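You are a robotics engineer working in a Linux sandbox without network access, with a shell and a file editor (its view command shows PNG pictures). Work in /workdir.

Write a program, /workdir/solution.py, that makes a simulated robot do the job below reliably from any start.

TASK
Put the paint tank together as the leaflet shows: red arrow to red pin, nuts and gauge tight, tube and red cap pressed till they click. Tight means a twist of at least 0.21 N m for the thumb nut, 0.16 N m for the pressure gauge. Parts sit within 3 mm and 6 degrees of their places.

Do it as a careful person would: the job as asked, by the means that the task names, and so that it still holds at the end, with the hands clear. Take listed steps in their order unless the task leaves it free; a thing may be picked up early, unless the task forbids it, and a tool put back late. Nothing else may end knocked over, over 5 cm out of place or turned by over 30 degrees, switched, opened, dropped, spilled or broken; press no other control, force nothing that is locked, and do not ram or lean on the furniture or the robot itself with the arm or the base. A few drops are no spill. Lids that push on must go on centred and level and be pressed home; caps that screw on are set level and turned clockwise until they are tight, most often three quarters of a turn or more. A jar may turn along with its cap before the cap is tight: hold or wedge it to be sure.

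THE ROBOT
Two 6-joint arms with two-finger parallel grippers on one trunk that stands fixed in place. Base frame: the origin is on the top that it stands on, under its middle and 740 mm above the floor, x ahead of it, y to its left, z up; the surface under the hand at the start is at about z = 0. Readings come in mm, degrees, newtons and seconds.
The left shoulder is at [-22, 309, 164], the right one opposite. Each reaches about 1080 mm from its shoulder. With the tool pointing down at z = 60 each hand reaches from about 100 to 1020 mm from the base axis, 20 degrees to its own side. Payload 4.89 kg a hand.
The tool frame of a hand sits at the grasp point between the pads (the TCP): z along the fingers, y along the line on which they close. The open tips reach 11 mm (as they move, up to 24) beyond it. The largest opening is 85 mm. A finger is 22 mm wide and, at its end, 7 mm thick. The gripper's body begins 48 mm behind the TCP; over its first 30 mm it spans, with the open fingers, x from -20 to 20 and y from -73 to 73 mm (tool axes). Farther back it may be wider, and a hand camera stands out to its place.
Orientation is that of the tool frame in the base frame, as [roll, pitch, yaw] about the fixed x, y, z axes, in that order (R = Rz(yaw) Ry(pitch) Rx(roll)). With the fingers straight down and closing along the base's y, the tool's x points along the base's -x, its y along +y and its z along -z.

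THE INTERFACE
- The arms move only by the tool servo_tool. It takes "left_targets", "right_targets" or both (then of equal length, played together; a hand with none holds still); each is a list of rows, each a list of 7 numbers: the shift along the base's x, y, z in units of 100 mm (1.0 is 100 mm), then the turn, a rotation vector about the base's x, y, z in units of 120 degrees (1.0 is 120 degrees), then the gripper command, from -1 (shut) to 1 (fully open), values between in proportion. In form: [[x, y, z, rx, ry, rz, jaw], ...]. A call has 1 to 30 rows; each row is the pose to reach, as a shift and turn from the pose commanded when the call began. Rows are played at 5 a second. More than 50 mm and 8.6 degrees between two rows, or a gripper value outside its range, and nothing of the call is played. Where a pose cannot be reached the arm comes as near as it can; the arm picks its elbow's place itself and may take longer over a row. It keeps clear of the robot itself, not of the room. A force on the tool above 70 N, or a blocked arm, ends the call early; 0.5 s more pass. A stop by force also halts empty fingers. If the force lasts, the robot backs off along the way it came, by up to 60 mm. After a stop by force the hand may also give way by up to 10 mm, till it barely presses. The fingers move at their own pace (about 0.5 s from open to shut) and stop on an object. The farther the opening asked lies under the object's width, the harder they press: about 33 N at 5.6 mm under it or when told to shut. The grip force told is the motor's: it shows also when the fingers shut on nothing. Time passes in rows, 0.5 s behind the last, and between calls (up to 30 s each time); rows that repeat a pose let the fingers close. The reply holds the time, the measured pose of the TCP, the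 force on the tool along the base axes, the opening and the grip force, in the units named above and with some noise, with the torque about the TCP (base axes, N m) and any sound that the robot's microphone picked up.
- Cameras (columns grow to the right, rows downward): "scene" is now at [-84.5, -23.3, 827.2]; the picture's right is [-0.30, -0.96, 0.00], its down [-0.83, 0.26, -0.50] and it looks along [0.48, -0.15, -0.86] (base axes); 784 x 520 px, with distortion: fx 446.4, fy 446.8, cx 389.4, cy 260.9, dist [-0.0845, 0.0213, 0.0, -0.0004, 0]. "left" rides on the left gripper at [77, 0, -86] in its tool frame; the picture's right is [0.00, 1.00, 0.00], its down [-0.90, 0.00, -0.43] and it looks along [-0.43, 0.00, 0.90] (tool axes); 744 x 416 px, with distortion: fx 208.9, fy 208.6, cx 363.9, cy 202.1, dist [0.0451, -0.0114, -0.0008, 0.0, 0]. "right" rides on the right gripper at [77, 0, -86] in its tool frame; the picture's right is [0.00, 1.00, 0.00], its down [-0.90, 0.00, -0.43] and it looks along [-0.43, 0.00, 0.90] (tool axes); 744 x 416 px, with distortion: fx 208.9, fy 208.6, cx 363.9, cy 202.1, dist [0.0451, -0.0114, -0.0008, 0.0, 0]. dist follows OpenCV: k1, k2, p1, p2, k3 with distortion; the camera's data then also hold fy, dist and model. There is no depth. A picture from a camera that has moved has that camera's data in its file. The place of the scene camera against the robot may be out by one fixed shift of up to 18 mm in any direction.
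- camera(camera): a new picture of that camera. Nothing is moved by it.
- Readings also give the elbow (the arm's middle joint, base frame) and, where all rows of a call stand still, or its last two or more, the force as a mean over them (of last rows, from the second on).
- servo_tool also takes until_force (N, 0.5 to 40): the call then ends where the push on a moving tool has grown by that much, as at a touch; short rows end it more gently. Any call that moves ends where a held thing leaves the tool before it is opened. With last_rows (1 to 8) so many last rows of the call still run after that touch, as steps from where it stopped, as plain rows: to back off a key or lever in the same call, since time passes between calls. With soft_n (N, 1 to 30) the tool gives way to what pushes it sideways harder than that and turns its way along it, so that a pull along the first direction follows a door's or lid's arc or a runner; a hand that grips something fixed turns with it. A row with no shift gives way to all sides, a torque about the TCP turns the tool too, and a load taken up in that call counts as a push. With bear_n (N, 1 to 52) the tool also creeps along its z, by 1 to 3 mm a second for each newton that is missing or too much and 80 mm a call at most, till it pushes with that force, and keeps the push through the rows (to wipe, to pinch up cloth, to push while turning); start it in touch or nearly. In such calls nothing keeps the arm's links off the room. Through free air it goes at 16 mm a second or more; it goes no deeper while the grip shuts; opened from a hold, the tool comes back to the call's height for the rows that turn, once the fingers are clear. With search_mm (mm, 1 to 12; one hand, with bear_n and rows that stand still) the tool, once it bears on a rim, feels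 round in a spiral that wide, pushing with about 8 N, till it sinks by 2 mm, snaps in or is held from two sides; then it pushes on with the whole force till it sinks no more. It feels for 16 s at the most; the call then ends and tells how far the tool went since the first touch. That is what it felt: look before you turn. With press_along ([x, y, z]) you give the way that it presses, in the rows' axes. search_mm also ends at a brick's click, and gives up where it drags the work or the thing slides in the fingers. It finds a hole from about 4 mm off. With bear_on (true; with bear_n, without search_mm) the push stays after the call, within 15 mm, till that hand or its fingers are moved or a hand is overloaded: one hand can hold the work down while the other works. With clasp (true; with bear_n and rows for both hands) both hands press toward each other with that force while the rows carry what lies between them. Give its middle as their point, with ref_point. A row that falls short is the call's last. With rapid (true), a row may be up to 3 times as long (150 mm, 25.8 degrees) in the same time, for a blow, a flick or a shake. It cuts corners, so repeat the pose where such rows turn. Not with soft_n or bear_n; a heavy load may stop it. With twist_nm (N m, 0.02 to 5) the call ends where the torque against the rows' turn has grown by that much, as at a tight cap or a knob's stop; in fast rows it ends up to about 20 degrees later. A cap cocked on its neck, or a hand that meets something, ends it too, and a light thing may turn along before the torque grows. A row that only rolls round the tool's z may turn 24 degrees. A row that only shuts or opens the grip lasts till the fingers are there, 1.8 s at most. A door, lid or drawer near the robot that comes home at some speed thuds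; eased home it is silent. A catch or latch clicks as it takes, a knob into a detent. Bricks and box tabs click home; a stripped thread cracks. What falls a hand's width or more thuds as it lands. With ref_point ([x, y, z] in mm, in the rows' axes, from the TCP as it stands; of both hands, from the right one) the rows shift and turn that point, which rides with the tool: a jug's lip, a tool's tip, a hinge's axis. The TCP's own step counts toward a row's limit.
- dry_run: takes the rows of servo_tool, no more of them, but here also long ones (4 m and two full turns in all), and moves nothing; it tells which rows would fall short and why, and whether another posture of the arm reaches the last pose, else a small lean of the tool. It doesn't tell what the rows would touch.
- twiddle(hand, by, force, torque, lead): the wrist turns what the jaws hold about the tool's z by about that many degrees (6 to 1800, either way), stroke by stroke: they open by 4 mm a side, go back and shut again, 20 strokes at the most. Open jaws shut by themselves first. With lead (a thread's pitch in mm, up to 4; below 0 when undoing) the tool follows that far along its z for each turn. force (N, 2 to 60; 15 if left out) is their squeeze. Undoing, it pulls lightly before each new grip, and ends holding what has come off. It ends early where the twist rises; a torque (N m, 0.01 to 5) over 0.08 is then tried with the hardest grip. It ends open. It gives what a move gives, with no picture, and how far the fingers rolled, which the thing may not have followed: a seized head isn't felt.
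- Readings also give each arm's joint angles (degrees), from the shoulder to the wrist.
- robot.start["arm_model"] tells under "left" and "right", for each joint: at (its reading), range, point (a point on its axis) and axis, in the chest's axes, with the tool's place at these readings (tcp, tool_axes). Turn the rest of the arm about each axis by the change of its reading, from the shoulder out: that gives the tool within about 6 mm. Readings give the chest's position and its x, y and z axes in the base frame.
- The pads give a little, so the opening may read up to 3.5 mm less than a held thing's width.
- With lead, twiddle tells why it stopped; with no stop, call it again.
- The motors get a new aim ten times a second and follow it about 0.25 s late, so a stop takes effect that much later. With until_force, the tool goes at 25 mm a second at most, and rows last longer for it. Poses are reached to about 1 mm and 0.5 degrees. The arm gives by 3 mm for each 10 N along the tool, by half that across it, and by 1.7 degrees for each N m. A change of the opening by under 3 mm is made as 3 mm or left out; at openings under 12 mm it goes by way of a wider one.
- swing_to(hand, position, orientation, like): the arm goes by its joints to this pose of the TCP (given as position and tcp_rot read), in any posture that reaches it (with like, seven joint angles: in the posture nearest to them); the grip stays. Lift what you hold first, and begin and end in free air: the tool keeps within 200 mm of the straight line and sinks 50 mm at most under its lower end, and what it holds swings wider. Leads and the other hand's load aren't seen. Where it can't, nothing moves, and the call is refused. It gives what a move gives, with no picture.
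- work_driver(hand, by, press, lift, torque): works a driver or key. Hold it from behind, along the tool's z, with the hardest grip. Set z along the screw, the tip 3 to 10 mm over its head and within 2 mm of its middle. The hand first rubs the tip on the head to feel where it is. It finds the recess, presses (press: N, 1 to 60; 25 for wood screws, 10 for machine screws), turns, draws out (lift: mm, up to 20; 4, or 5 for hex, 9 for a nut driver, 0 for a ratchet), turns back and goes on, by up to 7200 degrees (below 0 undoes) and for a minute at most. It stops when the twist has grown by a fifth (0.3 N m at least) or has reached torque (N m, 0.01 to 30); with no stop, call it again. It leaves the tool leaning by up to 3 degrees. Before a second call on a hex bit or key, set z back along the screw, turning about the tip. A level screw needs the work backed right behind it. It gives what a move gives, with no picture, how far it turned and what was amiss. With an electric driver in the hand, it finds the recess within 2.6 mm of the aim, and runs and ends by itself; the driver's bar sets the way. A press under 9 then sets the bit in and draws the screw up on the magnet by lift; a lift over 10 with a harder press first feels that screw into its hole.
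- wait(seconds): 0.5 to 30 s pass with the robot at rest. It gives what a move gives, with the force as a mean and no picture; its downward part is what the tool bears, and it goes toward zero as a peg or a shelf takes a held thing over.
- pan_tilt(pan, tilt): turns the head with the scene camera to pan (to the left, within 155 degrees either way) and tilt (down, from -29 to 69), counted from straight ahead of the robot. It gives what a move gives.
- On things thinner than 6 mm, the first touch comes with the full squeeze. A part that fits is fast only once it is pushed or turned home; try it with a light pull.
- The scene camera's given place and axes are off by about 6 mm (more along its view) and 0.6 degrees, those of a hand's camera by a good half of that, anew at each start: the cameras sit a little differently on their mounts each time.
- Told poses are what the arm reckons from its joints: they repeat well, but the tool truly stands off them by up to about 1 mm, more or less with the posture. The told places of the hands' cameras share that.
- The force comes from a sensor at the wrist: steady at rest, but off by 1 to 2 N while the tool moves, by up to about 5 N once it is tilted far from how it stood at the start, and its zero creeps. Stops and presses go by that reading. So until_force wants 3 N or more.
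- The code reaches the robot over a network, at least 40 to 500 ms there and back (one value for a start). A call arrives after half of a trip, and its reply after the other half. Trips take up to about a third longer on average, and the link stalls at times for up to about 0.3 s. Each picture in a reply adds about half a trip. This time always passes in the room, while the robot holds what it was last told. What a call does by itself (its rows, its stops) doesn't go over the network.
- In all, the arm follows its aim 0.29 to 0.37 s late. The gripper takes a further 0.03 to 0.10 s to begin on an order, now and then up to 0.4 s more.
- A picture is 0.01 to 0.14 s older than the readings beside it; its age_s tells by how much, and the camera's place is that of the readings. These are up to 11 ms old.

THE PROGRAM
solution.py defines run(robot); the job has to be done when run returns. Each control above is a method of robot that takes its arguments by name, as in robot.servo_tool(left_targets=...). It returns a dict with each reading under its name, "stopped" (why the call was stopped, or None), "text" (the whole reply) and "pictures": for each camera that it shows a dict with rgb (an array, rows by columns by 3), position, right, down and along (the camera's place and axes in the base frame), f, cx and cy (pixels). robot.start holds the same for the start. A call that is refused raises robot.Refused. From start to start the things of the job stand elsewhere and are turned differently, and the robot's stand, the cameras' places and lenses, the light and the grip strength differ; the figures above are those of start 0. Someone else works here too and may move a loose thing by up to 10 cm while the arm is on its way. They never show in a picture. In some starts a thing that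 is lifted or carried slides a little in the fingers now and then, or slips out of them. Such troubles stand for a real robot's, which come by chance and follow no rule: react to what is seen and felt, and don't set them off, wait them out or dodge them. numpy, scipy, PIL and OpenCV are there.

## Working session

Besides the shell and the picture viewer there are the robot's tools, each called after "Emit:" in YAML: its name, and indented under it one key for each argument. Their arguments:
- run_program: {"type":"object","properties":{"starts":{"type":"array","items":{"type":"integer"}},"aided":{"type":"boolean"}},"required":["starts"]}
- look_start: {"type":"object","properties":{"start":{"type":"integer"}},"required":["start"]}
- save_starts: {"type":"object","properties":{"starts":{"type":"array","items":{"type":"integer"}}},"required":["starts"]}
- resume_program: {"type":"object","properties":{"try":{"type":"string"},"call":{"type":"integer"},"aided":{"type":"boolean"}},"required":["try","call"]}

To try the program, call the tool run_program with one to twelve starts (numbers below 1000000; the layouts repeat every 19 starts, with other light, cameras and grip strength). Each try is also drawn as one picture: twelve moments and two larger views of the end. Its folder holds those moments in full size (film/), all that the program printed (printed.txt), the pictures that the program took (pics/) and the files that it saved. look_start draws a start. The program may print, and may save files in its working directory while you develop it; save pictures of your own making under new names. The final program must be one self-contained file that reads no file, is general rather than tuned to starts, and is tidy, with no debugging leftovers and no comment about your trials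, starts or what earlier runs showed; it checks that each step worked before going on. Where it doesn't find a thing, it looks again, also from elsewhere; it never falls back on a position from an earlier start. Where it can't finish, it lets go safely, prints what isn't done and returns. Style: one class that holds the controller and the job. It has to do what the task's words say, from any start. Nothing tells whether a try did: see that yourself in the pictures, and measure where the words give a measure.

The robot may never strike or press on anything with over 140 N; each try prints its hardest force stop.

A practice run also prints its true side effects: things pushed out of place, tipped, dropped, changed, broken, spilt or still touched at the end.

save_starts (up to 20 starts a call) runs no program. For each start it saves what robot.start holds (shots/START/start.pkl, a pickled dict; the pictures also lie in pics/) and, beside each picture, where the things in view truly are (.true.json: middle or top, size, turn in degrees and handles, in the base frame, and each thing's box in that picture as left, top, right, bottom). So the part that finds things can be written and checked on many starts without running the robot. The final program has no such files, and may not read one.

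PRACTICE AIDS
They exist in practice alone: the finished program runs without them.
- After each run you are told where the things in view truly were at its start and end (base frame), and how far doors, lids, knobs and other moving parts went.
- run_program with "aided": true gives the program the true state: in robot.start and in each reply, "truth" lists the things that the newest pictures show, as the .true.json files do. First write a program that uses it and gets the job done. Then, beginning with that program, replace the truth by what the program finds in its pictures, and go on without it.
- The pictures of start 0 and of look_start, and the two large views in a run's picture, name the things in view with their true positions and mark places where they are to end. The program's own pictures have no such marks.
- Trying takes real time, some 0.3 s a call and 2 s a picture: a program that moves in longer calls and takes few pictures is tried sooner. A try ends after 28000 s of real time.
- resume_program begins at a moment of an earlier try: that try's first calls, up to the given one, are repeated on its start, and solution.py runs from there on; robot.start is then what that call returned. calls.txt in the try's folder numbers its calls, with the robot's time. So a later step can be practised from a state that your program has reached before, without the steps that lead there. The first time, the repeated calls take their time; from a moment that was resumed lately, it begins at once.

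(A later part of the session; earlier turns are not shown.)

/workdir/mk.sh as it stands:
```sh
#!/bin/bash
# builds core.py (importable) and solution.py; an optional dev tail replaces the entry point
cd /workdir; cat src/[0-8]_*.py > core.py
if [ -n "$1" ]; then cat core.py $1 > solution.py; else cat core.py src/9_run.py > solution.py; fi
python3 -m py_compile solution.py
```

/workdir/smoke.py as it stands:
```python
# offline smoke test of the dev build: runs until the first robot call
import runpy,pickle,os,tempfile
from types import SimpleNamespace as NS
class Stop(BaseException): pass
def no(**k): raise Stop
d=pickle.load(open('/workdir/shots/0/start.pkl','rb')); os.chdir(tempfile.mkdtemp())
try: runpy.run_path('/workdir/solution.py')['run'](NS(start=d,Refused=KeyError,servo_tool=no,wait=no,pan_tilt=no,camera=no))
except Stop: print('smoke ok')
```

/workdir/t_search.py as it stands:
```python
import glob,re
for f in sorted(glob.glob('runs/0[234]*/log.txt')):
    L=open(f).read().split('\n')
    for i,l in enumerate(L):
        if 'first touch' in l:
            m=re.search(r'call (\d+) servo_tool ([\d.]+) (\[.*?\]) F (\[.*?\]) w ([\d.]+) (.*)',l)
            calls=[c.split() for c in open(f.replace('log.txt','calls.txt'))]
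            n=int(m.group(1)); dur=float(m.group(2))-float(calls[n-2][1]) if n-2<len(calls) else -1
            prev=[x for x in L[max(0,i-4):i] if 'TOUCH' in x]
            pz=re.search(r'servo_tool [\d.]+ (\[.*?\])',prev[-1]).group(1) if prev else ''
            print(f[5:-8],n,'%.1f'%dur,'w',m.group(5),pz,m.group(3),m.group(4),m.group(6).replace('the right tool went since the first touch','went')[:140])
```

```bash
cd /workdir; python t_search.py | grep ^043 | cut -c1-230; for s in 32 21 22 43; do echo == $s; grep -E "^insert|felt|!!" runs/043_start$s/log.txt | cut -c1-100 | tr '\n' '|' | sed 's/  */ /g'; echo; done; grep -n -B14 -A3 "!! pick" runs/043_start22/log.txt | cut -c1-260 | sed 's/  */ /g' | head -90
```

```text
043_start21 159 5.3 w 27.5 [274.9, -301.0, 168.9] [272.0, -299.8, 161.2] [0.6, -0.9, 1.0] ['went: [-3.2, 0.8, -7.5]', 'stopped in row 5 (right hand): it sank and bears again, or is held from two sides']
043_start21 214 6.9 w 26.9 [385.1, -300.4, 168.4] [383.2, -299.9, 161.5] [0.3, -0.9, 1.1] ['went: [-2.3, 0.5, -6.8]', 'stopped in row 5 (right hand): it sank and bears again, or is held from two sides']
043_start21 242 5.2 w 26.9 [271.5, -190.9, 168.8] [268.4, -190.4, 161.3] [1.1, 0.1, 0.6] ['went: [-3.2, 0.2, -7.5]', 'stopped in row 5 (right hand): it sank and bears again, or is held from two sides']
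043_start22 172 5.0 w 26.9 [276.9, -201.7, 168.8] [274.3, -200.6, 161.1] [0.2, 0.6, 1.4] ['went: [-3.3, 0.0, -7.6]', 'stopped in row 5 (right hand): it sank and bears again, or is held from two sides']
043_start22 311 5.0 w 27.3 [386.3, -90.3, 168.9] [383.4, -89.5, 161.2] [-0.2, 0.0, 0.7] ['went: [-3.0, 0.2, -7.6]', 'stopped in row 5 (right hand): it sank and bears again, or is held from two sides']
043_start22 339 4.6 w 26.9 [385.5, -201.0, 167.6] [382.9, -200.8, 160.3] [0.2, 0.0, 0.5] ['went: [-3.0, 0.3, -7.6]', 'stopped in row 5 (right hand): it sank and bears again, or is held from two sides']
043_start22 417 5.1 w 28.0 [260.4, -95.8, 160.5] [257.6, -93.2, 153.2] [6.1, -2.6, -1.2] ['went: [-2.5, 2.4, -7.2]', 'stopped in row 5 (right hand): it sank and bears again, or is held from two sides']
043_start32 213 4.2 w 26.8 [312.8, -255.2, 168.3] [312.2, -256.5, 161.0] [-0.3, 0.4, 0.8] ['went: [-0.7, -1.1, -7.3]', 'stopped in row 5 (right hand): it sank and bears again, or is held from two sides']
043_start43 161 3.8 w 28.0 [271.2, -399.5, 168.6] [271.9, -400.3, 161.1] [1.2, 0.1, 1.0] ['went: [0.4, -0.8, -7.5]', 'stopped in row 5 (right hand): it sank and bears again, or is held from two sides']
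043_start43 214 4.2 w 27.7 [382.1, -399.1, 168.8] [383.9, -400.6, 161.1] [1.4, 0.2, 0.7] ['went: [1.5, -1.4, -7.6]', 'stopped in row 5 (right hand): it sank and bears again, or is held from two sides']
043_start43 267 4.2 w 42.0 [331.5, -392.8, 187.9] [332.2, -393.6, 182.5] [0.7, 1.1, -0.2] ['went: [0.5, -0.9, -5.3]', 'stopped in row 5 (right hand): it sank and bears again, or is held from two sides']
== 32
insert [(0, 0)] call 54 t 120|insert [(0, 0)] call 81 t 174|insert [(0, 0)] call 107 t 218|insert [(79.0, 45.0)] call 131 t 258| felt True 0 z 133.4|insert [(79.0, 225.0)] call 157 t 298| felt True 0 z 133.4|insert [(79.0, 135.0)] call 183 t 339| felt True 0 z 133.5|insert [(79.0, 315.0)] call 209 t 382| felt True 0 z 134.9|insert [(47.1, 90)] call 237 t 436| felt True 0 z 142.4|insert [(0, 0)] call 266 t 480|insert [(47.1, -90)] call 297 t 545| felt True 0 z 149.2|
== 21
insert [(0, 0)] call 44 t 97| !! pick Setback('the gasket is not where it was')|insert [(0, 0)] call 104 t 226|insert [(0, 0)] call 130 t 271|insert [(79.0, 45.0)] call 155 t 321| felt True 0 z 134.6|insert [(79.0, 225.0)] call 182 t 370| felt True 0 z 133.3|insert [(79.0, 135.0)] call 210 t 421| felt True 0 z 135.0|insert [(79.0, 315.0)] call 238 t 478| felt True 0 z 134.8|insert [(47.1, 90)] call 265 t 528| felt True 0 z 142.5|insert [(0, 0)] call 294 t 578|insert [(47.1, -90)] call 327 t 647| felt True 0 z 149.3|
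== 22
 !! pick Setback('the fingers missed the liner')|insert [(0, 0)] call 80 t 160|insert [(0, 0)] call 117 t 233|insert [(0, 0)] call 143 t 272|insert [(79.0, 45.0)] call 168 t 317| felt True 0 z 134.6| !! pick Setback('the nut has left the fingers')| !! pick Setback('the nut has left the fingers')|insert [(79.0, 225.0)] call 307 t 659| felt True 0 z 134.5|insert [(79.0, 135.0)] call 335 t 708| felt True 0 z 134.6| !! put_back Setback('the nut has left the fingers')| !! pick Setback('the nut has left the fingers')|insert [(79.0, 315.0)] call 413 t 881| felt True 0 z 136.9|insert [(47.1, 90)] call 440 t 929| felt True 0 z 142.5|insert [(0, 0)] call 469 t 974|insert [(47.1, -90)] call 503 t 1040| felt True 0 z 149.5|
== 43
insert [(0, 0)] call 44 t 89|insert [(0, 0)] call 81 t 171|insert [(0, 0)] call 107 t 212|insert [(0, 0)] call 133 t 253|insert [(79.0, 45.0)] call 157 t 292| felt True 0 z 135.1|insert [(79.0, 225.0)] call 184 t 336| felt True 0 z 133.6|insert [(79.0, 135.0)] call 210 t 373| felt True 0 z 135.2|insert [(79.0, 315.0)] call 237 t 419| felt True 0 z 133.6|insert [(47.1, 90)] call 263 t 463| felt True 0 z 144.0|insert [(0, 0)] call 293 t 511|insert [(47.1, -90)] call 331 t 578| felt True 0 z 149.3|
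4- view 3 call 5 ['looks', 'look_from'] [('liner', [460.0, -329.0], 0.0, -91.0, 0), (' tank', [328.0, -145.0], 0.0, -90.0, 0)]
5- view 4 call 8 ['looks', 'look_from'] [('liner', [460.0, -329.0], 0.0, -91.0, 0), (' tank', [328.0, -145.0], 0.0, -90.0, 0)]
6- view 5 call 11 ['looks', 'look_from'] [('liner', [460.0, -329.0], 0.0, -91.0, 0), (' tank', [328.0, -145.0], 0.0, -90.0, 0)]
7- view 6 call 14 ['looks', 'look_from'] [('liner', [460.0, -329.0], 0.0, -91.0, 0), (' tank', [328.0, -145.0], 0.0, -90.0, 0)]
8- view 7 call 17 ['looks', 'look_from'] [('liner', [460.0, -329.0], 0.0, -91.0, 0), (' tank', [328.0, -145.0], 0.0, -90.0, 0)]
9- view 8 call 22 ['looks', 'look_from'] [('liner', [460.0, -329.0], 0.0, -91.0, 0), (' tank', [328.0, -145.0], 0.0, -90.0, 0)]
10- view 9 call 25 ['looks', 'look_from'] [('liner', [460.0, -329.0], 0.0, -91.0, 0), (' tank', [328.0, -145.0], 0.0, -90.0, 0)]
11- view 10 call 28 ['looks', 'look_from'] [('liner', [460.0, -329.0], 0.0, -91.0, 0), (' tank', [328.0, -145.0], 0.0, -90.0, 0)]
12-take_stock [] call 28 t 49
13- [('tank', 328, -145), ('liner', 460, -328), ('cover', 433, 75), ('gasket', 276, -349), ('tube', 555, -474), ('gauge', 493, -442), ('nut', 474, -104), ('nut', 292, 131), ('nut', 181, -64), ('nut', 197, 23), ('cap', 147, -117), ('block', 523, -458)]
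14- tank at [ 328.2 -144.8 0. ] 180.0
15-pick ['liner', (0, 0)] call 28 t 49
16- view 11 call 32 ['pick', 'grasp'] [('liner', [460.0, -329.0], 0.0, -91.0, 0), (' tank', [328.0, -145.0], 0.0, -90.0, 0)]
17- locate liner True [ 460.6 -328.4 0. ] 0.0
18: !! pick Setback('the fingers missed the liner')
19-recover [1] call 35 t 76
20- view 12 call 41 ['looks', 'look_from'] [('liner', [466.0, -241.0], 0.0, -91.0, 0), (' tank', [328.0, -145.0], 0.0, -90.0, 0)]
21- view 13 call 44 ['looks', 'look_from'] [('liner', [466.0, -241.0], 0.0, -91.0, 0), (' tank', [328.0, -145.0], 0.0, -90.0, 0)]
--
103- call 172 servo_tool 329.6 [274.3, -200.6, 161.1] F [0.2, 0.6, 1.4] w 26.9 ['the right tool went since the first touch: [-3.3, 0.0, -7.6]', 'stopped in row 5 (right hand): it sank and bears again, or is held from two sides']
104- felt True 0 z 134.6
105- foot [ 271.3 -200.9 134.6 -90.7 0.1 -0. ] [ 0. 1.3 -0.2]
106-run_down ['nut'] call 178 t 337
107-inspect ['nut', 27.5, 44] call 178 t 337
108- view 42 call 181 ['<lambda>', 'inspect'] [('b nut', [272.0, -201.0], 133.0, 178.0, 0), (' tank', [328.0, -145.0], 0.0, -90.0, 0)]
109- locate cover True [ 329.6 -145.1 120. ] -180.3
110- inspect [ 273.4 -200.5 129.8 -180.3 0. 0. ] off [-0.1 0.2]
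111-pick ['nut', (79.0, 225.0)] call 181 t 339
112- view 43 call 185 ['pick', 'grasp'] [('b nut', [181.0, -64.0], 0.0, 135.0, 0), (' tank', [328.0, -145.0], 0.0, -90.0, 0)]
113- locate nut True [180.8 -64.4 0. ] 0.0
114- view 44 call 190 ['install', 'pick'] [('b nut', [181.0, -64.0], 0.0, 135.0, 0), (' tank', [328.0, -145.0], 0.0, -90.0, 0)]
115- regard [180.8 -64.1 0. ] -> [-0.2 -0. -0. 0. 0. 0. ]
116- call 191 servo_tool 356.1 [180.5, -64.6, 75.6] F [-0.4, -0.3, -0.2] w 0.0 ['stopped in row 5 (right hand): the held thing left the tool']
117: !! pick Setback('the nut has left the fingers')
118-recover [1] call 191 t 356
119- view 45 call 197 ['looks', 'look_from'] [(' tank', [328.0, -145.0], 0.0, -90.0, 0)]
120- view 46 call 200 ['looks', 'look_from'] [(' tank', [328.0, -145.0], 0.0, -90.0, 0)]
--
131- lie nut 8 [158.6 -32.2 0. ] 0.83 [150.2 -28. 0. ] tilt 0
132- lie nut 8 [-14.5 93.5 0. ] 0.18 [-16.1 94.3 0. ] tilt 0
133- lie nut 8 [-98.5 139.7 0. ] 0.29 [-83.9 145.8 12.2] tilt 44
134- lie nut 8 [ 691.1 -395.1 0. ] 0.28 [ 678. -411.3 23.1] tilt 93
135- view 53 call 224 ['looks', 'look_from'] [('b nut', [150.0, -28.0], 0.0, -37.0, 180), ('b nut', [197.0, 23.0], 0.0, -8.0, 0), (' tank', [328.0, -145.0], 0.0, -90.0, 0)]
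136- view 54 call 227 ['looks', 'look_from'] [('b nut', [150.0, -28.0], 0.0, -37.0, 180), (' tank', [328.0, -145.0], 0.0, -90.0, 0)]
137- view 55 call 230 ['looks', 'look_from'] [('b nut', [150.0, -28.0], 0.0, -37.0, 180), (' tank', [328.0, -145.0], 0.0, -90.0, 0)]
138- lie nut 11 [150.2 -28. 0. ] 0.77 [149.9 -28.5 16. ] tilt 180
139-pick ['nut', (79.0, 225.0)] call 230 t 452
140- view 56 call 235 ['pick', 'grasp'] [('b nut', [197.0, 23.0], 0.0, -8.0, 0), (' tank', [328.0, -145.0], 0.0, -90.0, 0)]
141- locate nut True [197. 22.3 0. ] 0.0
142- view 57 call 240 ['install', 'pick'] [('b nut', [198.0, 22.0], 0.0, -9.0, 0), (' tank', [328.0, -145.0], 0.0, -90.0, 0)]
143- regard [197.4 22.1 -0. ] -> [-0.2 -0.2 0. 0. 0. 0. ]
144- call 241 servo_tool 475.7 [197.3, 22.3, 75.5] F [-0.2, -0.2, 0.1] w 0.0 ['stopped in row 5 (right hand): the held thing left the tool']
145: !! pick Setback('the nut has left the fingers')
146-recover [2] call 241 t 476
147- view 58 call 247 ['looks', 'look_from'] [(' tank', [328.0, -145.0], 0.0, -90.0, 0)]
148- view 59 call 250 ['looks', 'look_from'] [('b nut', [474.0, -104.0], 0.0, 87.0, 0), (' tank', [328.0, -145.0], 0.0, -90.0, 0)]
--
211- foot [ 383.4 -201.2 134.6 -76.2 0.1 -0.4] [-0.3 1.4 0.3]
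212-run_down ['nut'] call 345 t 727
213-inspect ['nut', 27.5, 44] call 345 t 727
214- view 79 call 348 ['<lambda>', 'inspect'] [('b nut', [384.0, -201.0], 133.0, -129.0, 0), (' tank', [328.0, -145.0], 0.0, -90.0, 0)]
215- locate cover True [ 329.6 -144.7 120. ] -180.0
216- inspect [ 385.5 -200.7 130. -180. 0. 0. ] off [ 0. -0.2]
217-pick ['nut', (79.0, 315.0)] call 348 t 729
218- view 80 call 352 ['pick', 'grasp'] [('b nut', [150.0, -28.0], 0.0, -37.0, 180), (' tank', [328.0, -145.0], 0.0, -90.0, 0)]
219- locate nut True [149.8 -28.2 16. ] 0.0
220- view 81 call 357 ['install', 'pick'] [('b nut', [151.0, -29.0], 0.0, -37.0, 180), (' tank', [328.0, -145.0], 0.0, -90.0, 0)]
221- regard [150.2 -28.5 16. ] -> [-0.1 -0.1 0. 0. 0. 0. ]
222-put_back [] call 358 t 744
223- call 359 servo_tool 752.0 [418.6, 91.9, 75.7] F [0.9, -0.6, -0.1] w 0.0 ['stopped in row 18 (right hand): the held thing left the tool']
224- !! put_back Setback('the nut has left the fingers')
225: !! pick Setback('the nut has left the fingers')
226-recover [1] call 359 t 752
227- view 82 call 365 ['looks', 'look_from'] [('b nut', [384.0, -201.0], 133.0, -129.0, 0), ('b nut', [384.0, -89.0], 133.0, -79.0, 0), (' tank', [328.0, -145.0], 0.0, -90.0, 0)]
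228- view 83 call 368 ['looks', 'look_from'] [(' tank', [328.0, -145.0], 0.0, -90.0, 0)]
```

```bash
cd /workdir && ls runs/043_start21; for s in 21 22; do grep -E -A12 "^insert \[\(0, 0\)\]" runs/043_start$s/log.txt | cut -c1-220 | sed 's/  */ /g' | sed -n 14,42p; done
```

```text
calls.txt
film
film.png
log.txt
pics
printed.txt
solution.py
views
--
insert [(0, 0)] call 104 t 226
 view 30 call 106 ['install', 'insert'] [('asket', [328.0, -246.0], 164.0, -67.0, 0), (' tank', [328.0, -245.0], 0.0, -90.0, 0)]
 regard [ 329.1 -245. 165.3] -> [-0.2 0.3 -0.1 0. 0. -0. ]
 foot [ 330.5 -243.9 117.5 -95.1 0.2 -0.5] [ 0.3 -0.6 0.1]
inspect ['gasket', 85.0] call 111 t 240
 view 31 call 114 ['settle', 'inspect'] [('asket', [330.0, -245.0], 112.0, -67.0, 0), (' tank', [328.0, -245.0], 0.0, -90.0, 0)]
 locate tank True [ 329. -244.2 0. ] -179.8
 inspect [ 330.7 -244.5 111.8 -179.8 0.3 0.5] off [ 1.7 -0.3]
pick ['cover', (0, 0)] call 114 t 243
 view 32 call 118 ['pick', 'grasp'] [('cover', [415.0, -34.0], 0.0, -84.0, 0), (' tank', [328.0, -245.0], 0.0, -90.0, 0)]
 locate cover True [415. -33.2 0. ] -173.5
 view 33 call 123 ['install', 'pick'] [('cover', [415.0, -34.0], 0.0, -84.0, 0), (' tank', [328.0, -245.0], 0.0, -90.0, 0)]
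 regard [414.4 -33.3 0. ] -> [-0. -0.2 0.2 -0. 0.3 0.3]
--
insert [(0, 0)] call 130 t 271
 view 36 call 132 ['install', 'insert'] [('cover', [330.0, -246.0], 166.0, -90.0, 0), (' tank', [328.0, -245.0], 0.0, -90.0, 0)]
 regard [ 328.9 -244.5 166.6] -> [-0. 0.2 0. 0.1 -0.1 0. ]
 call 134 servo_tool 280.2 [328.6, -244.5, 153.1] F [0.0, -0.1, -4.7] w 24.0 ['stopped in row 15 (right hand): TOUCH']
 foot [ 328.6 -244.2 120.1 -179.4 0.2 -0. ] [ 0. -0.1 -4.7]
inspect ['cover', 85.0] call 137 t 286
 view 37 call 141 ['settle', 'inspect'] [('cover', [329.0, -245.0], 120.0, -90.0, 0), (' tank', [328.0, -245.0], 0.0, -90.0, 0)]
 locate cover True [ 329.8 -245.3 120. ] -179.6
 inspect [ 329.8 -245.4 119.5 -179.6 -0.4 -0.1] off [ 0. -0.1]
pick ['nut', (79.0, 45.0)] call 141 t 294
 view 38 call 145 ['pick', 'grasp'] [('b nut', [265.0, -3.0], 0.0, -1.0, 0), (' tank', [328.0, -245.0], 0.0, -90.0, 0)]
 locate nut True [264.8 -3. 0. ] 0.0
 view 39 call 150 ['install', 'pick'] [('b nut', [265.0, -4.0], 0.0, -1.0, 0), (' tank', [328.0, -245.0], 0.0, -90.0, 0)]
--
--
insert [(0, 0)] call 117 t 233
 view 31 call 119 ['install', 'insert'] [('asket', [328.0, -144.0], 164.0, 49.0, 0), (' tank', [328.0, -145.0], 0.0, -90.0, 0)]
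 regard [ 327.5 -144. 165.2] -> [-0.2 -0.3 -0. 0. -0.1 -0. ]
 foot [ 328. -144.5 118.6 -75.3 -0.1 0.1] [ 0.7 0.2 -0.3]
inspect ['gasket', 85.0] call 124 t 245
 view 32 call 127 ['settle', 'inspect'] [('asket', [328.0, -145.0], 112.0, 49.0, 0), (' tank', [328.0, -145.0], 0.0, -90.0, 0)]
 locate tank True [ 328.1 -144.9 0. ] -180.3
 inspect [ 328.3 -144.7 111.7 -180.3 -0.1 0.2] off [0.2 0.2]
pick ['cover', (0, 0)] call 127 t 248
 view 33 call 131 ['pick', 'grasp'] [('cover', [433.0, 75.0], 0.0, -90.0, 0), (' tank', [328.0, -145.0], 0.0, -90.0, 0)]
 locate cover True [432.8 75. 0. ] 180.0
 view 34 call 136 ['install', 'pick'] [('cover', [434.0, 75.0], 0.0, -90.0, 0), (' tank', [328.0, -145.0], 0.0, -90.0, 0)]
 regard [432.7 75. 0. ] -> [ 0. -0.3 0.8 -0.1 0.3 -0.1]
--
insert [(0, 0)] call 143 t 272
 view 37 call 145 ['install', 'insert'] [('cover', [329.0, -145.0], 165.0, -90.0, 1), (' tank', [328.0, -145.0], 0.0, -90.0, 0)]
 regard [ 328.4 -145. 166.5] -> [ 0. 0.1 0.1 -0. -0.2 -0.1]
 call 147 servo_tool 280.3 [328.7, -144.6, 152.7] F [-0.1, -0.1, -5.0] w 24.1 ['stopped in row 15 (right hand): TOUCH']
 foot [ 328.7 -145.2 120.5 -179.9 0.1 0. ] [-0.1 -0.1 -5. ]
inspect ['cover', 85.0] call 150 t 285
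 view 38 call 154 ['settle', 'inspect'] [('cover', [330.0, -145.0], 120.0, -90.0, 0), (' tank', [328.0, -145.0], 0.0, -90.0, 0)]
 locate cover True [ 329.9 -145.6 120. ] -179.8
 inspect [ 329.8 -145.7 119.1 -179.8 -0.4 0.1] off [-0.1 -0.1]
pick ['nut', (79.0, 45.0)] call 154 t 292
 view 39 call 158 ['pick', 'grasp'] [('b nut', [291.0, 131.0], 0.0, -131.0, 0), (' tank', [328.0, -145.0], 0.0, -90.0, 0)]
 locate nut True [291.2 130.7 0. ] 0.0
 view 40 call 163 ['install', 'pick'] [('b nut', [292.0, 131.0], 0.0, -130.0, 0), (' tank', [328.0, -145.0], 0.0, -90.0, 0)]
--
```

```bash
cd /workdir; ./mk.sh && python smoke.py; awk 'length>100' solution.py; python -m pyflakes solution.py 2>&1 | head; python - <<'E'
import re,ast
s=open('solution.py').read()
t=ast.parse(s)
names=[n.id for a in t.body if isinstance(a,ast.Assign) for tg in a.targets for n in ast.walk(tg) if isinstance(n,ast.Name)]
names+=[f.name for f in ast.walk(t) if isinstance(f,ast.FunctionDef)]
names+=[al.asname or al.name for a in t.body if isinstance(a,(ast.Import,ast.ImportFrom)) for al in a.names]
print([n for n in names if len(re.findall(r'\b'+n+r'\b',s))<2])
attrs=set(re.findall(r'self\.(\w+)',s)); print([a for a in attrs if len(re.findall(r'\b'+a+r'\b',s))<3 and 'def '+a not in s])
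E
wc -l solution.py; (time OMP_NUM_THREADS=1 timeout 560 python fake.py) 2>&1 | tail -30
```

```text
smoke ok
python3.13: No module named pyflakes
[]
[]
1649 solution.py
 0 views 8 lack 0>0 lin 7/-0 gas 7/-0 cov 7/+0 nut 6/-10 nut 7/+0 nut 7/-0 nut 6/-0 gau 5/-15 tub 3/+25 cap 5/-30 tank [0. 0.]  rows 1926 cpu 27
 1 views 8 lack 0>0 lin 7/-0 gas 7/-0 cov 7/-0 nut 6/+5 nut 6/-0 nut 5/+10 nut 5/+15 gau 4/-25 tub 3/+30 cap 4/-30 tank [0. 0.]  rows 1964 cpu 42
 2 views 8 lack 0>0 lin 6/-0 gas 7/+0 cov 7/-0 nut 7/-0 nut 6/+0 nut 5/+5 nut 5/+5 gau 6/+5 tub 5/-15 cap 4/-30 tank [0. 0.]  rows 1925 cpu 28
 3 views 8 lack 0>0 lin 7/-0 gas 7/-0 cov 7/-0 nut 6/-10 nut 7/-0 nut 7/+0 nut 6/+0 gau 5/-15 tub 3/+25 cap 6/-10 tank [0. 0.]  rows 1939 cpu 27
 4 views 8 lack 19>19 lin 7/-0 gas 6/-15 cov 7/-0 nut 6/-10 nut 6/-0 nut 6/-0 nut 6/-0 gau 5/-20 tub 3/+25 cap -19/+30![ 428 -538] tank [0. 0.]  rows 1948 cpu 65
 5 views 8 lack 0>0 lin 6/+0 gas 2/-60![ 103 -569] cov 7/+0 nut 7/-0 nut 7/-0 nut 7/-0 nut 6/-0 gau 4/-30 tub 5/-10 cap 6/-5 tank [0. 0.]  rows 1910 cpu 35
 6 views 8 lack 0>0 lin 6/+0 gas 4/-40 cov 7/-0 nut 6/-10 nut 7/-0 nut 6/-10 nut 5/-30 gau 4/-35 tub 6/+5 cap 5/+5 tank [0. 0.]  rows 1926 cpu 36
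 7 views 8 lack 0>0 lin 7/-0 gas 6/-10 cov 7/-0 nut 6/-10 nut 7/-0 nut 7/+0 nut 6/-0 gau 5/-20 tub 4/+20 cap 6/-10 tank [0. 0.]  rows 1887 cpu 27
 8 views 8 lack 0>0 lin 6/+0 gas 3/-50 cov 7/-0 nut 7/-0 nut 7/-0 nut 6/-5 nut 6/+5 gau 6/-5 tub 6/+0 cap 7/-0 tank [0. 0.]  rows 1843 cpu 32
 9 views 8 lack 0>0 lin 7/-0 gas 7/-0 cov 7/-0 nut 6/-10 nut 6/-0 nut 6/+0 nut 6/+5 gau 5/-15 tub 4/+20 cap 4/-40 tank [0. 0.]  rows 1940 cpu 30
10 views 8 lack 0>0 lin 7/-0 gas 6/-10 cov 7/+0 nut 6/-10 nut 6/+0 nut 6/-5 nut 6/-15 gau 4/-25 tub 3/+25 cap 4/-40 tank [0. 0.]  rows 1964 cpu 32
11 views 8 lack 0>0 lin 6/+0 gas 5/-30 cov 7/+0 nut 6/-10 nut 6/+5 nut 5/-25 nut 5/-30 gau 6/-0 tub 6/+0 cap 5/-25 tank [0. 0.]  rows 1864 cpu 36
12 views 8 lack 0>0 lin 7/+0 gas 6/-10 cov 7/-0 nut 6/-10 nut 7/-0 nut 7/-0 nut 7/-5 gau 4/-30 tub 3/+25 cap 4/-40 tank [0. 0.]  rows 1903 cpu 30
13 views 8 lack 13>0 lin 7/+0 gas 7/+0 cov 7/-0 nut 7/-0 nut 7/+0 nut 6/-0 nut 3/-50 gau 6/+5 tub 6/-0 cap 3/-50 tank [35. 10.]  rows 2025 cpu 36
14 views 8 lack 0>0 lin 6/-0 gas 5/-30 cov 7/+0 nut 7/-0 nut 7/+0 nut 6/-10 nut -0/-65![ 193 -379] gau 4/-30 tub 6/-10 cap 6/-0 tank [0. 0.]  rows 1888 cpu 38
15 views 8 lack 3>3 lin 6/+0 gas 5/-25 cov 7/-0 nut 6/-15 nut 5/-25 nut 5/+10 nut -6/-65![ 202 -482] gau 4/-25 tub 6/+5 cap 5/-10 tank [0. 0.]  rows 1984 cpu 43
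16 views 8 lack 16>16 lin 7/+0 gas 6/-15 cov 7/-0 nut 6/-10 nut 6/-0 nut 6/+5 nut 5/-15 gau 5/-20 tub 4/+20 cap -16/-25![ 632 -478] tank [0. 0.]  rows 1956 cpu 67
17 views 8 lack 0>0 lin 7/+0 gas 7/-0 cov 7/-0 nut 6/-10 nut 7/+0 nut 7/-0 nut 6/-0 gau 5/-20 tub 4/+20 cap 5/-25 tank [0. 0.]  rows 1908 cpu 24
18 views 8 lack 0>0 lin 7/-0 gas 6/-5 cov 7/-0 nut 6/-10 nut 7/-0 nut 6/-0 nut 6/-5 gau 5/-15 tub 5/-15 cap 4/-35 tank [0. 0.]  rows 1930 cpu 31

real	5m48.092s
user	11m20.824s
sys	0m1.638s
```

```bash
cd /workdir && cp solution.py final_044.py
```

```text
(no output)
```

Emit:
run_program:
  starts: [108,99,111,110,109,100]

```text
start 108: the program ran to its end; ended at 1438 s after 450 calls; force stops 0; side effects: none; picture: runs/044_start108/film.png
truly, at the start (base frame, mm): tank liner middle [447.0, -539.0, 51.0], turned -89.0 degrees; rubber gasket middle [287.0, -530.0, 4.0], turned -95.0 degrees; tank cover middle [425.0, -128.0, 20.0], turned -91.0 degrees; thumb nut middle [201.0, -188.0, 8.0], turned -179.0 degrees; thumb nut middle [77.0, -106.0, 8.0], turned 167.0 degrees; thumb nut middle [192.0, -411.0, 8.0], turned -142.0 degrees; thumb nut middle [257.0, -106.0, 8.0], turned -26.0 degrees; pressure gauge middle [338.0, -686.0, 49.0], turned -71.0 degrees; pickup tube middle [404.0, -664.0, 77.0], turned -71.0 degrees; paint tank middle [328.0, -345.0, 71.0], turned -90.0 degrees; leaflet middle [645.0, -388.0, 133.0], turned -89.0 degrees; red scrap tray middle [378.0, 85.0, 14.0], turned -90.0 degrees; fitting block middle [371.0, -675.0, 20.0], turned -71.0 degrees; mangled spike middle [438.0, 260.0, 46.0], turned -90.0 degrees
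truly, at the end (base frame, mm): tank liner middle [344.0, -316.0, 63.0], turned -35.0 degrees; rubber gasket middle [343.0, -316.0, 116.0], turned 16.0 degrees; tank cover middle [344.0, -316.0, 140.0], turned -95.0 degrees; thumb nut middle [404.0, -265.0, 134.0], turned 137.0 degrees; thumb nut middle [395.0, -376.0, 134.0], turned 76.0 degrees; thumb nut middle [293.0, -256.0, 134.0], turned -136.0 degrees; thumb nut middle [284.0, -367.0, 134.0], turned -111.0 degrees; pressure gauge middle [340.0, -362.0, 157.0], turned 126.0 degrees; pickup tube middle [344.0, -316.0, 97.0], turned -18.0 degrees; regulator cap middle [348.0, -269.0, 158.0], turned -81.0 degrees; short shutter middle [348.0, 400.0, 67.0], turned -90.0 degrees; paint tank middle [344.0, -316.0, 71.0], turned -95.0 degrees; mangled spike middle [438.0, 260.0, 46.0], turned -90.0 degrees; leaflet middle [642.0, 400.0, 133.0], turned -90.0 degrees; mangled spike middle [258.0, 260.0, 46.0], turned -90.0 degrees
setback: the liner has left the fingers

start 99: the program ran to its end; ended at 1418 s after 396 calls; force stops 0; side effects: none; picture: runs/044_start99/film.png
truly, at the start (base frame, mm): tank liner middle [433.0, -350.0, 51.0], turned -67.0 degrees; rubber gasket middle [233.0, -415.0, 4.0], turned -111.0 degrees; tank cover middle [409.0, 109.0, 20.0], turned -89.0 degrees; thumb nut middle [471.0, -94.0, 8.0], turned 103.0 degrees; thumb nut middle [499.0, -180.0, 8.0], turned -101.0 degrees; thumb nut middle [121.0, -38.0, 8.0], turned 123.0 degrees; thumb nut middle [229.0, 142.0, 8.0], turned -159.0 degrees; pressure gauge middle [396.0, -476.0, 49.0], turned -87.0 degrees; pickup tube middle [466.0, -472.0, 77.0], turned -87.0 degrees; regulator cap middle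 [428.0, -538.0, 10.0], turned -105.0 degrees; fitting block middle [431.0, -474.0, 20.0], turned -87.0 degrees; leaflet middle [638.0, -162.0, 133.0], turned -88.0 degrees; paint tank middle [328.0, -145.0, 71.0], turned -90.0 degrees
truly, at the end (base frame, mm): tank liner middle [326.0, -146.0, 63.0], turned 23.0 degrees; tank cover middle [326.0, -146.0, 140.0], turned -90.0 degrees; thumb nut middle [381.0, -202.0, 134.0], turned -68.0 degrees; thumb nut middle [382.0, -90.0, 134.0], turned -131.0 degrees; thumb nut middle [270.0, -89.0, 134.0], turned 6.0 degrees; thumb nut middle [269.0, -201.0, 134.0], turned 138.0 degrees; pressure gauge middle [325.0, -193.0, 157.0], turned -148.0 degrees; pickup tube middle [326.0, -146.0, 97.0], turned -71.0 degrees; regulator cap middle [326.0, -99.0, 158.0], turned 45.0 degrees; mangled spike middle [438.0, 460.0, 46.0], turned -90.0 degrees; mangled spike middle [258.0, 460.0, 46.0], turned -90.0 degrees; paint tank middle [326.0, -146.0, 71.0], turned -90.0 degrees; short shutter middle [348.0, 600.0, 67.0], turned -90.0 degrees

start 111: the program ran to its end; ended at 1448 s after 430 calls; force stops 0; side effects: none; picture: runs/044_start111/film.png
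truly, at the start (base frame, mm): tank liner middle [454.0, -326.0, 51.0], turned -84.0 degrees; rubber gasket middle [213.0, -342.0, 4.0], turned -87.0 degrees; tank cover middle [411.0, 78.0, 20.0], turned -81.0 degrees; thumb nut middle [481.0, -145.0, 8.0], turned -82.0 degrees; thumb nut middle [273.0, 88.0, 8.0], turned -15.0 degrees; thumb nut middle [149.0, 150.0, 8.0], turned 51.0 degrees; thumb nut middle [177.0, -134.0, 8.0], turned 75.0 degrees; pressure gauge middle [406.0, -470.0, 49.0], turned -89.0 degrees; pickup tube middle [476.0, -469.0, 77.0], turned -89.0 degrees; regulator cap middle [632.0, -478.0, 10.0], turned 174.0 degrees; paint tank middle [328.0, -145.0, 71.0], turned -90.0 degrees; leaflet middle [641.0, -178.0, 133.0], turned -90.0 degrees; fitting block middle [441.0, -470.0, 20.0], turned -89.0 degrees; red scrap tray middle [378.0, 285.0, 14.0], turned -90.0 degrees
truly, at the end (base frame, mm): tank liner middle [330.0, -145.0, 63.0], turned -23.0 degrees; rubber gasket middle [328.0, -146.0, 116.0], turned -19.0 degrees; tank cover middle [329.0, -145.0, 140.0], turned -90.0 degrees; thumb nut middle [383.0, -90.0, 134.0], turned 126.0 degrees; thumb nut middle [271.0, -201.0, 134.0], turned -123.0 degrees; thumb nut middle [383.0, -201.0, 134.0], turned -42.0 degrees; thumb nut middle [272.0, -89.0, 134.0], turned -64.0 degrees; pressure gauge middle [329.0, -192.0, 157.0], turned -141.0 degrees; pickup tube middle [329.0, -145.0, 97.0], turned -69.0 degrees; regulator cap middle [329.0, -98.0, 158.0], turned 94.0 degrees; mangled spike middle [438.0, 460.0, 46.0], turned -90.0 degrees; mangled spike middle [258.0, 460.0, 46.0], turned -90.0 degrees; short shutter middle [348.0, 600.0, 67.0], turned -90.0 degrees; paint tank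 middle [327.0, -145.0, 71.0], turned -90.0 degrees

start 110: the program ran to its end; ended at 1351 s after 407 calls; force stops 0; side effects: none; picture: runs/044_start110/film.png
truly, at the start (base frame, mm): tank liner middle [466.0, -648.0, 51.0], turned -79.0 degrees; rubber gasket middle [189.0, -640.0, 4.0], turned -104.0 degrees; tank cover middle [379.0, -203.0, 20.0], turned -94.0 degrees; thumb nut middle [454.0, -482.0, 8.0], turned -61.0 degrees; thumb nut middle [132.0, -222.0, 8.0], turned 131.0 degrees; pressure gauge middle [368.0, -776.0, 49.0], turned -106.0 degrees; pickup tube middle [435.0, -795.0, 77.0], turned -106.0 degrees; regulator cap middle [605.0, -786.0, 10.0], turned 155.0 degrees; mangled spike middle [438.0, 160.0, 46.0], turned -90.0 degrees; red scrap tray middle [378.0, -15.0, 14.0], turned -90.0 degrees; mangled spike middle [258.0, 160.0, 46.0], turned -90.0 degrees; leaflet middle [644.0, -435.0, 133.0], turned -90.0 degrees; paint tank middle [328.0, -445.0, 71.0], turned -90.0 degrees; short shutter middle [348.0, 300.0, 67.0], turned -90.0 degrees; leaflet middle [642.0, 300.0, 133.0], turned -90.0 degrees
truly, at the end (base frame, mm): tank liner middle [326.0, -443.0, 63.0], turned -62.0 degrees; tank cover middle [327.0, -444.0, 140.0], turned -90.0 degrees; thumb nut middle [383.0, -500.0, 134.0], turned 15.0 degrees; thumb nut middle [272.0, -501.0, 134.0], turned 33.0 degrees; thumb nut middle [271.0, -389.0, 134.0], turned 90.0 degrees; thumb nut middle [383.0, -388.0, 134.0], turned -78.0 degrees; pressure gauge middle [328.0, -491.0, 157.0], turned 139.0 degrees; pickup tube middle [327.0, -444.0, 97.0], turned -79.0 degrees; regulator cap middle [327.0, -397.0, 158.0], turned 171.0 degrees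; short shutter middle [348.0, 300.0, 67.0], turned -90.0 degrees; paint tank middle [327.0, -444.0, 71.0], turned -90.0 degrees

start 109: the program ran to its end; ended at 1363 s after 398 calls; force stops 0; side effects: none; picture: runs/044_start109/film.png
truly, at the start (base frame, mm): tank liner middle [450.0, -529.0, 51.0], turned -177.0 degrees; rubber gasket middle [211.0, -571.0, 4.0], turned 66.0 degrees; tank cover middle [421.0, -109.0, 20.0], turned -93.0 degrees; thumb nut middle [488.0, -243.0, 8.0], turned 107.0 degrees; thumb nut middle [193.0, -379.0, 8.0], turned -46.0 degrees; thumb nut middle [170.0, -127.0, 8.0], turned -116.0 degrees; pressure gauge middle [392.0, -664.0, 49.0], turned -83.0 degrees; pickup tube middle [462.0, -656.0, 77.0], turned -83.0 degrees; regulator cap middle [504.0, -389.0, 10.0], turned 5.0 degrees; paint tank middle [328.0, -345.0, 71.0], turned -90.0 degrees; fitting block middle [427.0, -660.0, 20.0], turned -83.0 degrees; red scrap tray middle [378.0, 85.0, 14.0], turned -90.0 degrees; leaflet middle [641.0, -363.0, 133.0], turned -92.0 degrees; mangled spike middle [438.0, 260.0, 46.0], turned -90.0 degrees
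truly, at the end (base frame, mm): tank liner middle [327.0, -345.0, 63.0], turned -151.0 degrees; tank cover middle [327.0, -344.0, 140.0], turned -90.0 degrees; thumb nut middle [383.0, -401.0, 134.0], turned -7.0 degrees; thumb nut middle [271.0, -400.0, 134.0], turned 55.0 degrees; thumb nut middle [272.0, -288.0, 134.0], turned -48.0 degrees; thumb nut middle [383.0, -289.0, 134.0], turned 165.0 degrees; pressure gauge middle [327.0, -391.0, 157.0], turned 161.0 degrees; pickup tube middle [327.0, -344.0, 97.0], turned -38.0 degrees; regulator cap middle [327.0, -297.0, 158.0], turned 27.0 degrees; short shutter middle [348.0, 400.0, 67.0], turned -90.0 degrees; paint tank middle [327.0, -344.0, 71.0], turned -90.0 degrees; mangled spike middle [438.0, 260.0, 46.0], turned -90.0 degrees; leaflet middle [642.0, 400.0, 133.0], turned -90.0 degrees; mangled spike middle [258.0, 260.0, 46.0], turned -90.0 degrees; leaflet middle [641.0, -363.0, 133.0], turned -92.0 degrees

start 100: the program ran to its end; ended at 1346 s after 396 calls; force stops 0; side effects: none; picture: runs/044_start100/film.png
truly, at the start (base frame, mm): tank liner middle [444.0, -519.0, 51.0], turned -103.0 degrees; rubber gasket middle [103.0, -569.0, 4.0], turned -169.0 degrees; tank cover middle [424.0, -117.0, 20.0], turned -98.0 degrees; thumb nut middle [148.0, -133.0, 8.0], turned 166.0 degrees; thumb nut middle [230.0, 60.0, 8.0], turned -87.0 degrees; thumb nut middle [280.0, -130.0, 8.0], turned -26.0 degrees; thumb nut middle [469.0, -306.0, 8.0], turned -168.0 degrees; pressure gauge middle [354.0, -637.0, 49.0], turned -96.0 degrees; pickup tube middle [424.0, -645.0, 77.0], turned -96.0 degrees; regulator cap middle [606.0, -640.0, 10.0], turned 177.0 degrees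; red scrap tray middle [378.0, 85.0, 14.0], turned -90.0 degrees; leaflet middle [642.0, -345.0, 133.0], turned -90.0 degrees; paint tank middle [328.0, -345.0, 71.0], turned -90.0 degrees; mangled spike middle [438.0, 260.0, 46.0], turned -90.0 degrees; fitting block middle [389.0, -641.0, 20.0], turned -96.0 degrees; mangled spike middle [258.0, 260.0, 46.0], turned -90.0 degrees
truly, at the end (base frame, mm): tank liner middle [326.0, -343.0, 63.0], turned -80.0 degrees; tank cover middle [325.0, -345.0, 140.0], turned -91.0 degrees; thumb nut middle [382.0, -401.0, 134.0], turned 50.0 degrees; thumb nut middle [383.0, -289.0, 134.0], turned -168.0 degrees; thumb nut middle [270.0, -400.0, 134.0], turned -104.0 degrees; thumb nut middle [271.0, -288.0, 134.0], turned -93.0 degrees; pressure gauge middle [325.0, -392.0, 157.0], turned 160.0 degrees; pickup tube middle [325.0, -345.0, 97.0], turned -68.0 degrees; regulator cap middle [326.0, -298.0, 158.0], turned -180.0 degrees; short shutter middle [348.0, 400.0, 67.0], turned -90.0 degrees; paint tank middle [326.0, -345.0, 71.0], turned -90.0 degrees; mangled spike middle [438.0, 260.0, 46.0], turned -90.0 degrees; mangled spike middle [258.0, 260.0, 46.0], turned -90.0 degrees; leaflet middle [642.0, 400.0, 133.0], turned -90.0 degrees; leaflet middle [642.0, -345.0, 133.0], turned -90.0 degrees
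```

```bash
cd /workdir; cmp solution.py final_044.py && echo same; for s in 108 99 111 110 109 100; do echo == $s; cat runs/044_start$s/printed.txt; done; ls runs/044_start99/film
```

```text
same
== 108
setback: the liner has left the fingers
== 99
== 111
== 110
== 109
== 100
00_0s.png
01_30s.png
02_79s.png
03_118s.png
04_149s.png
05_189s.png
06_235s.png
07_392s.png
08_568s.png
09_929s.png
10_1147s.png
11_1418s.png
```

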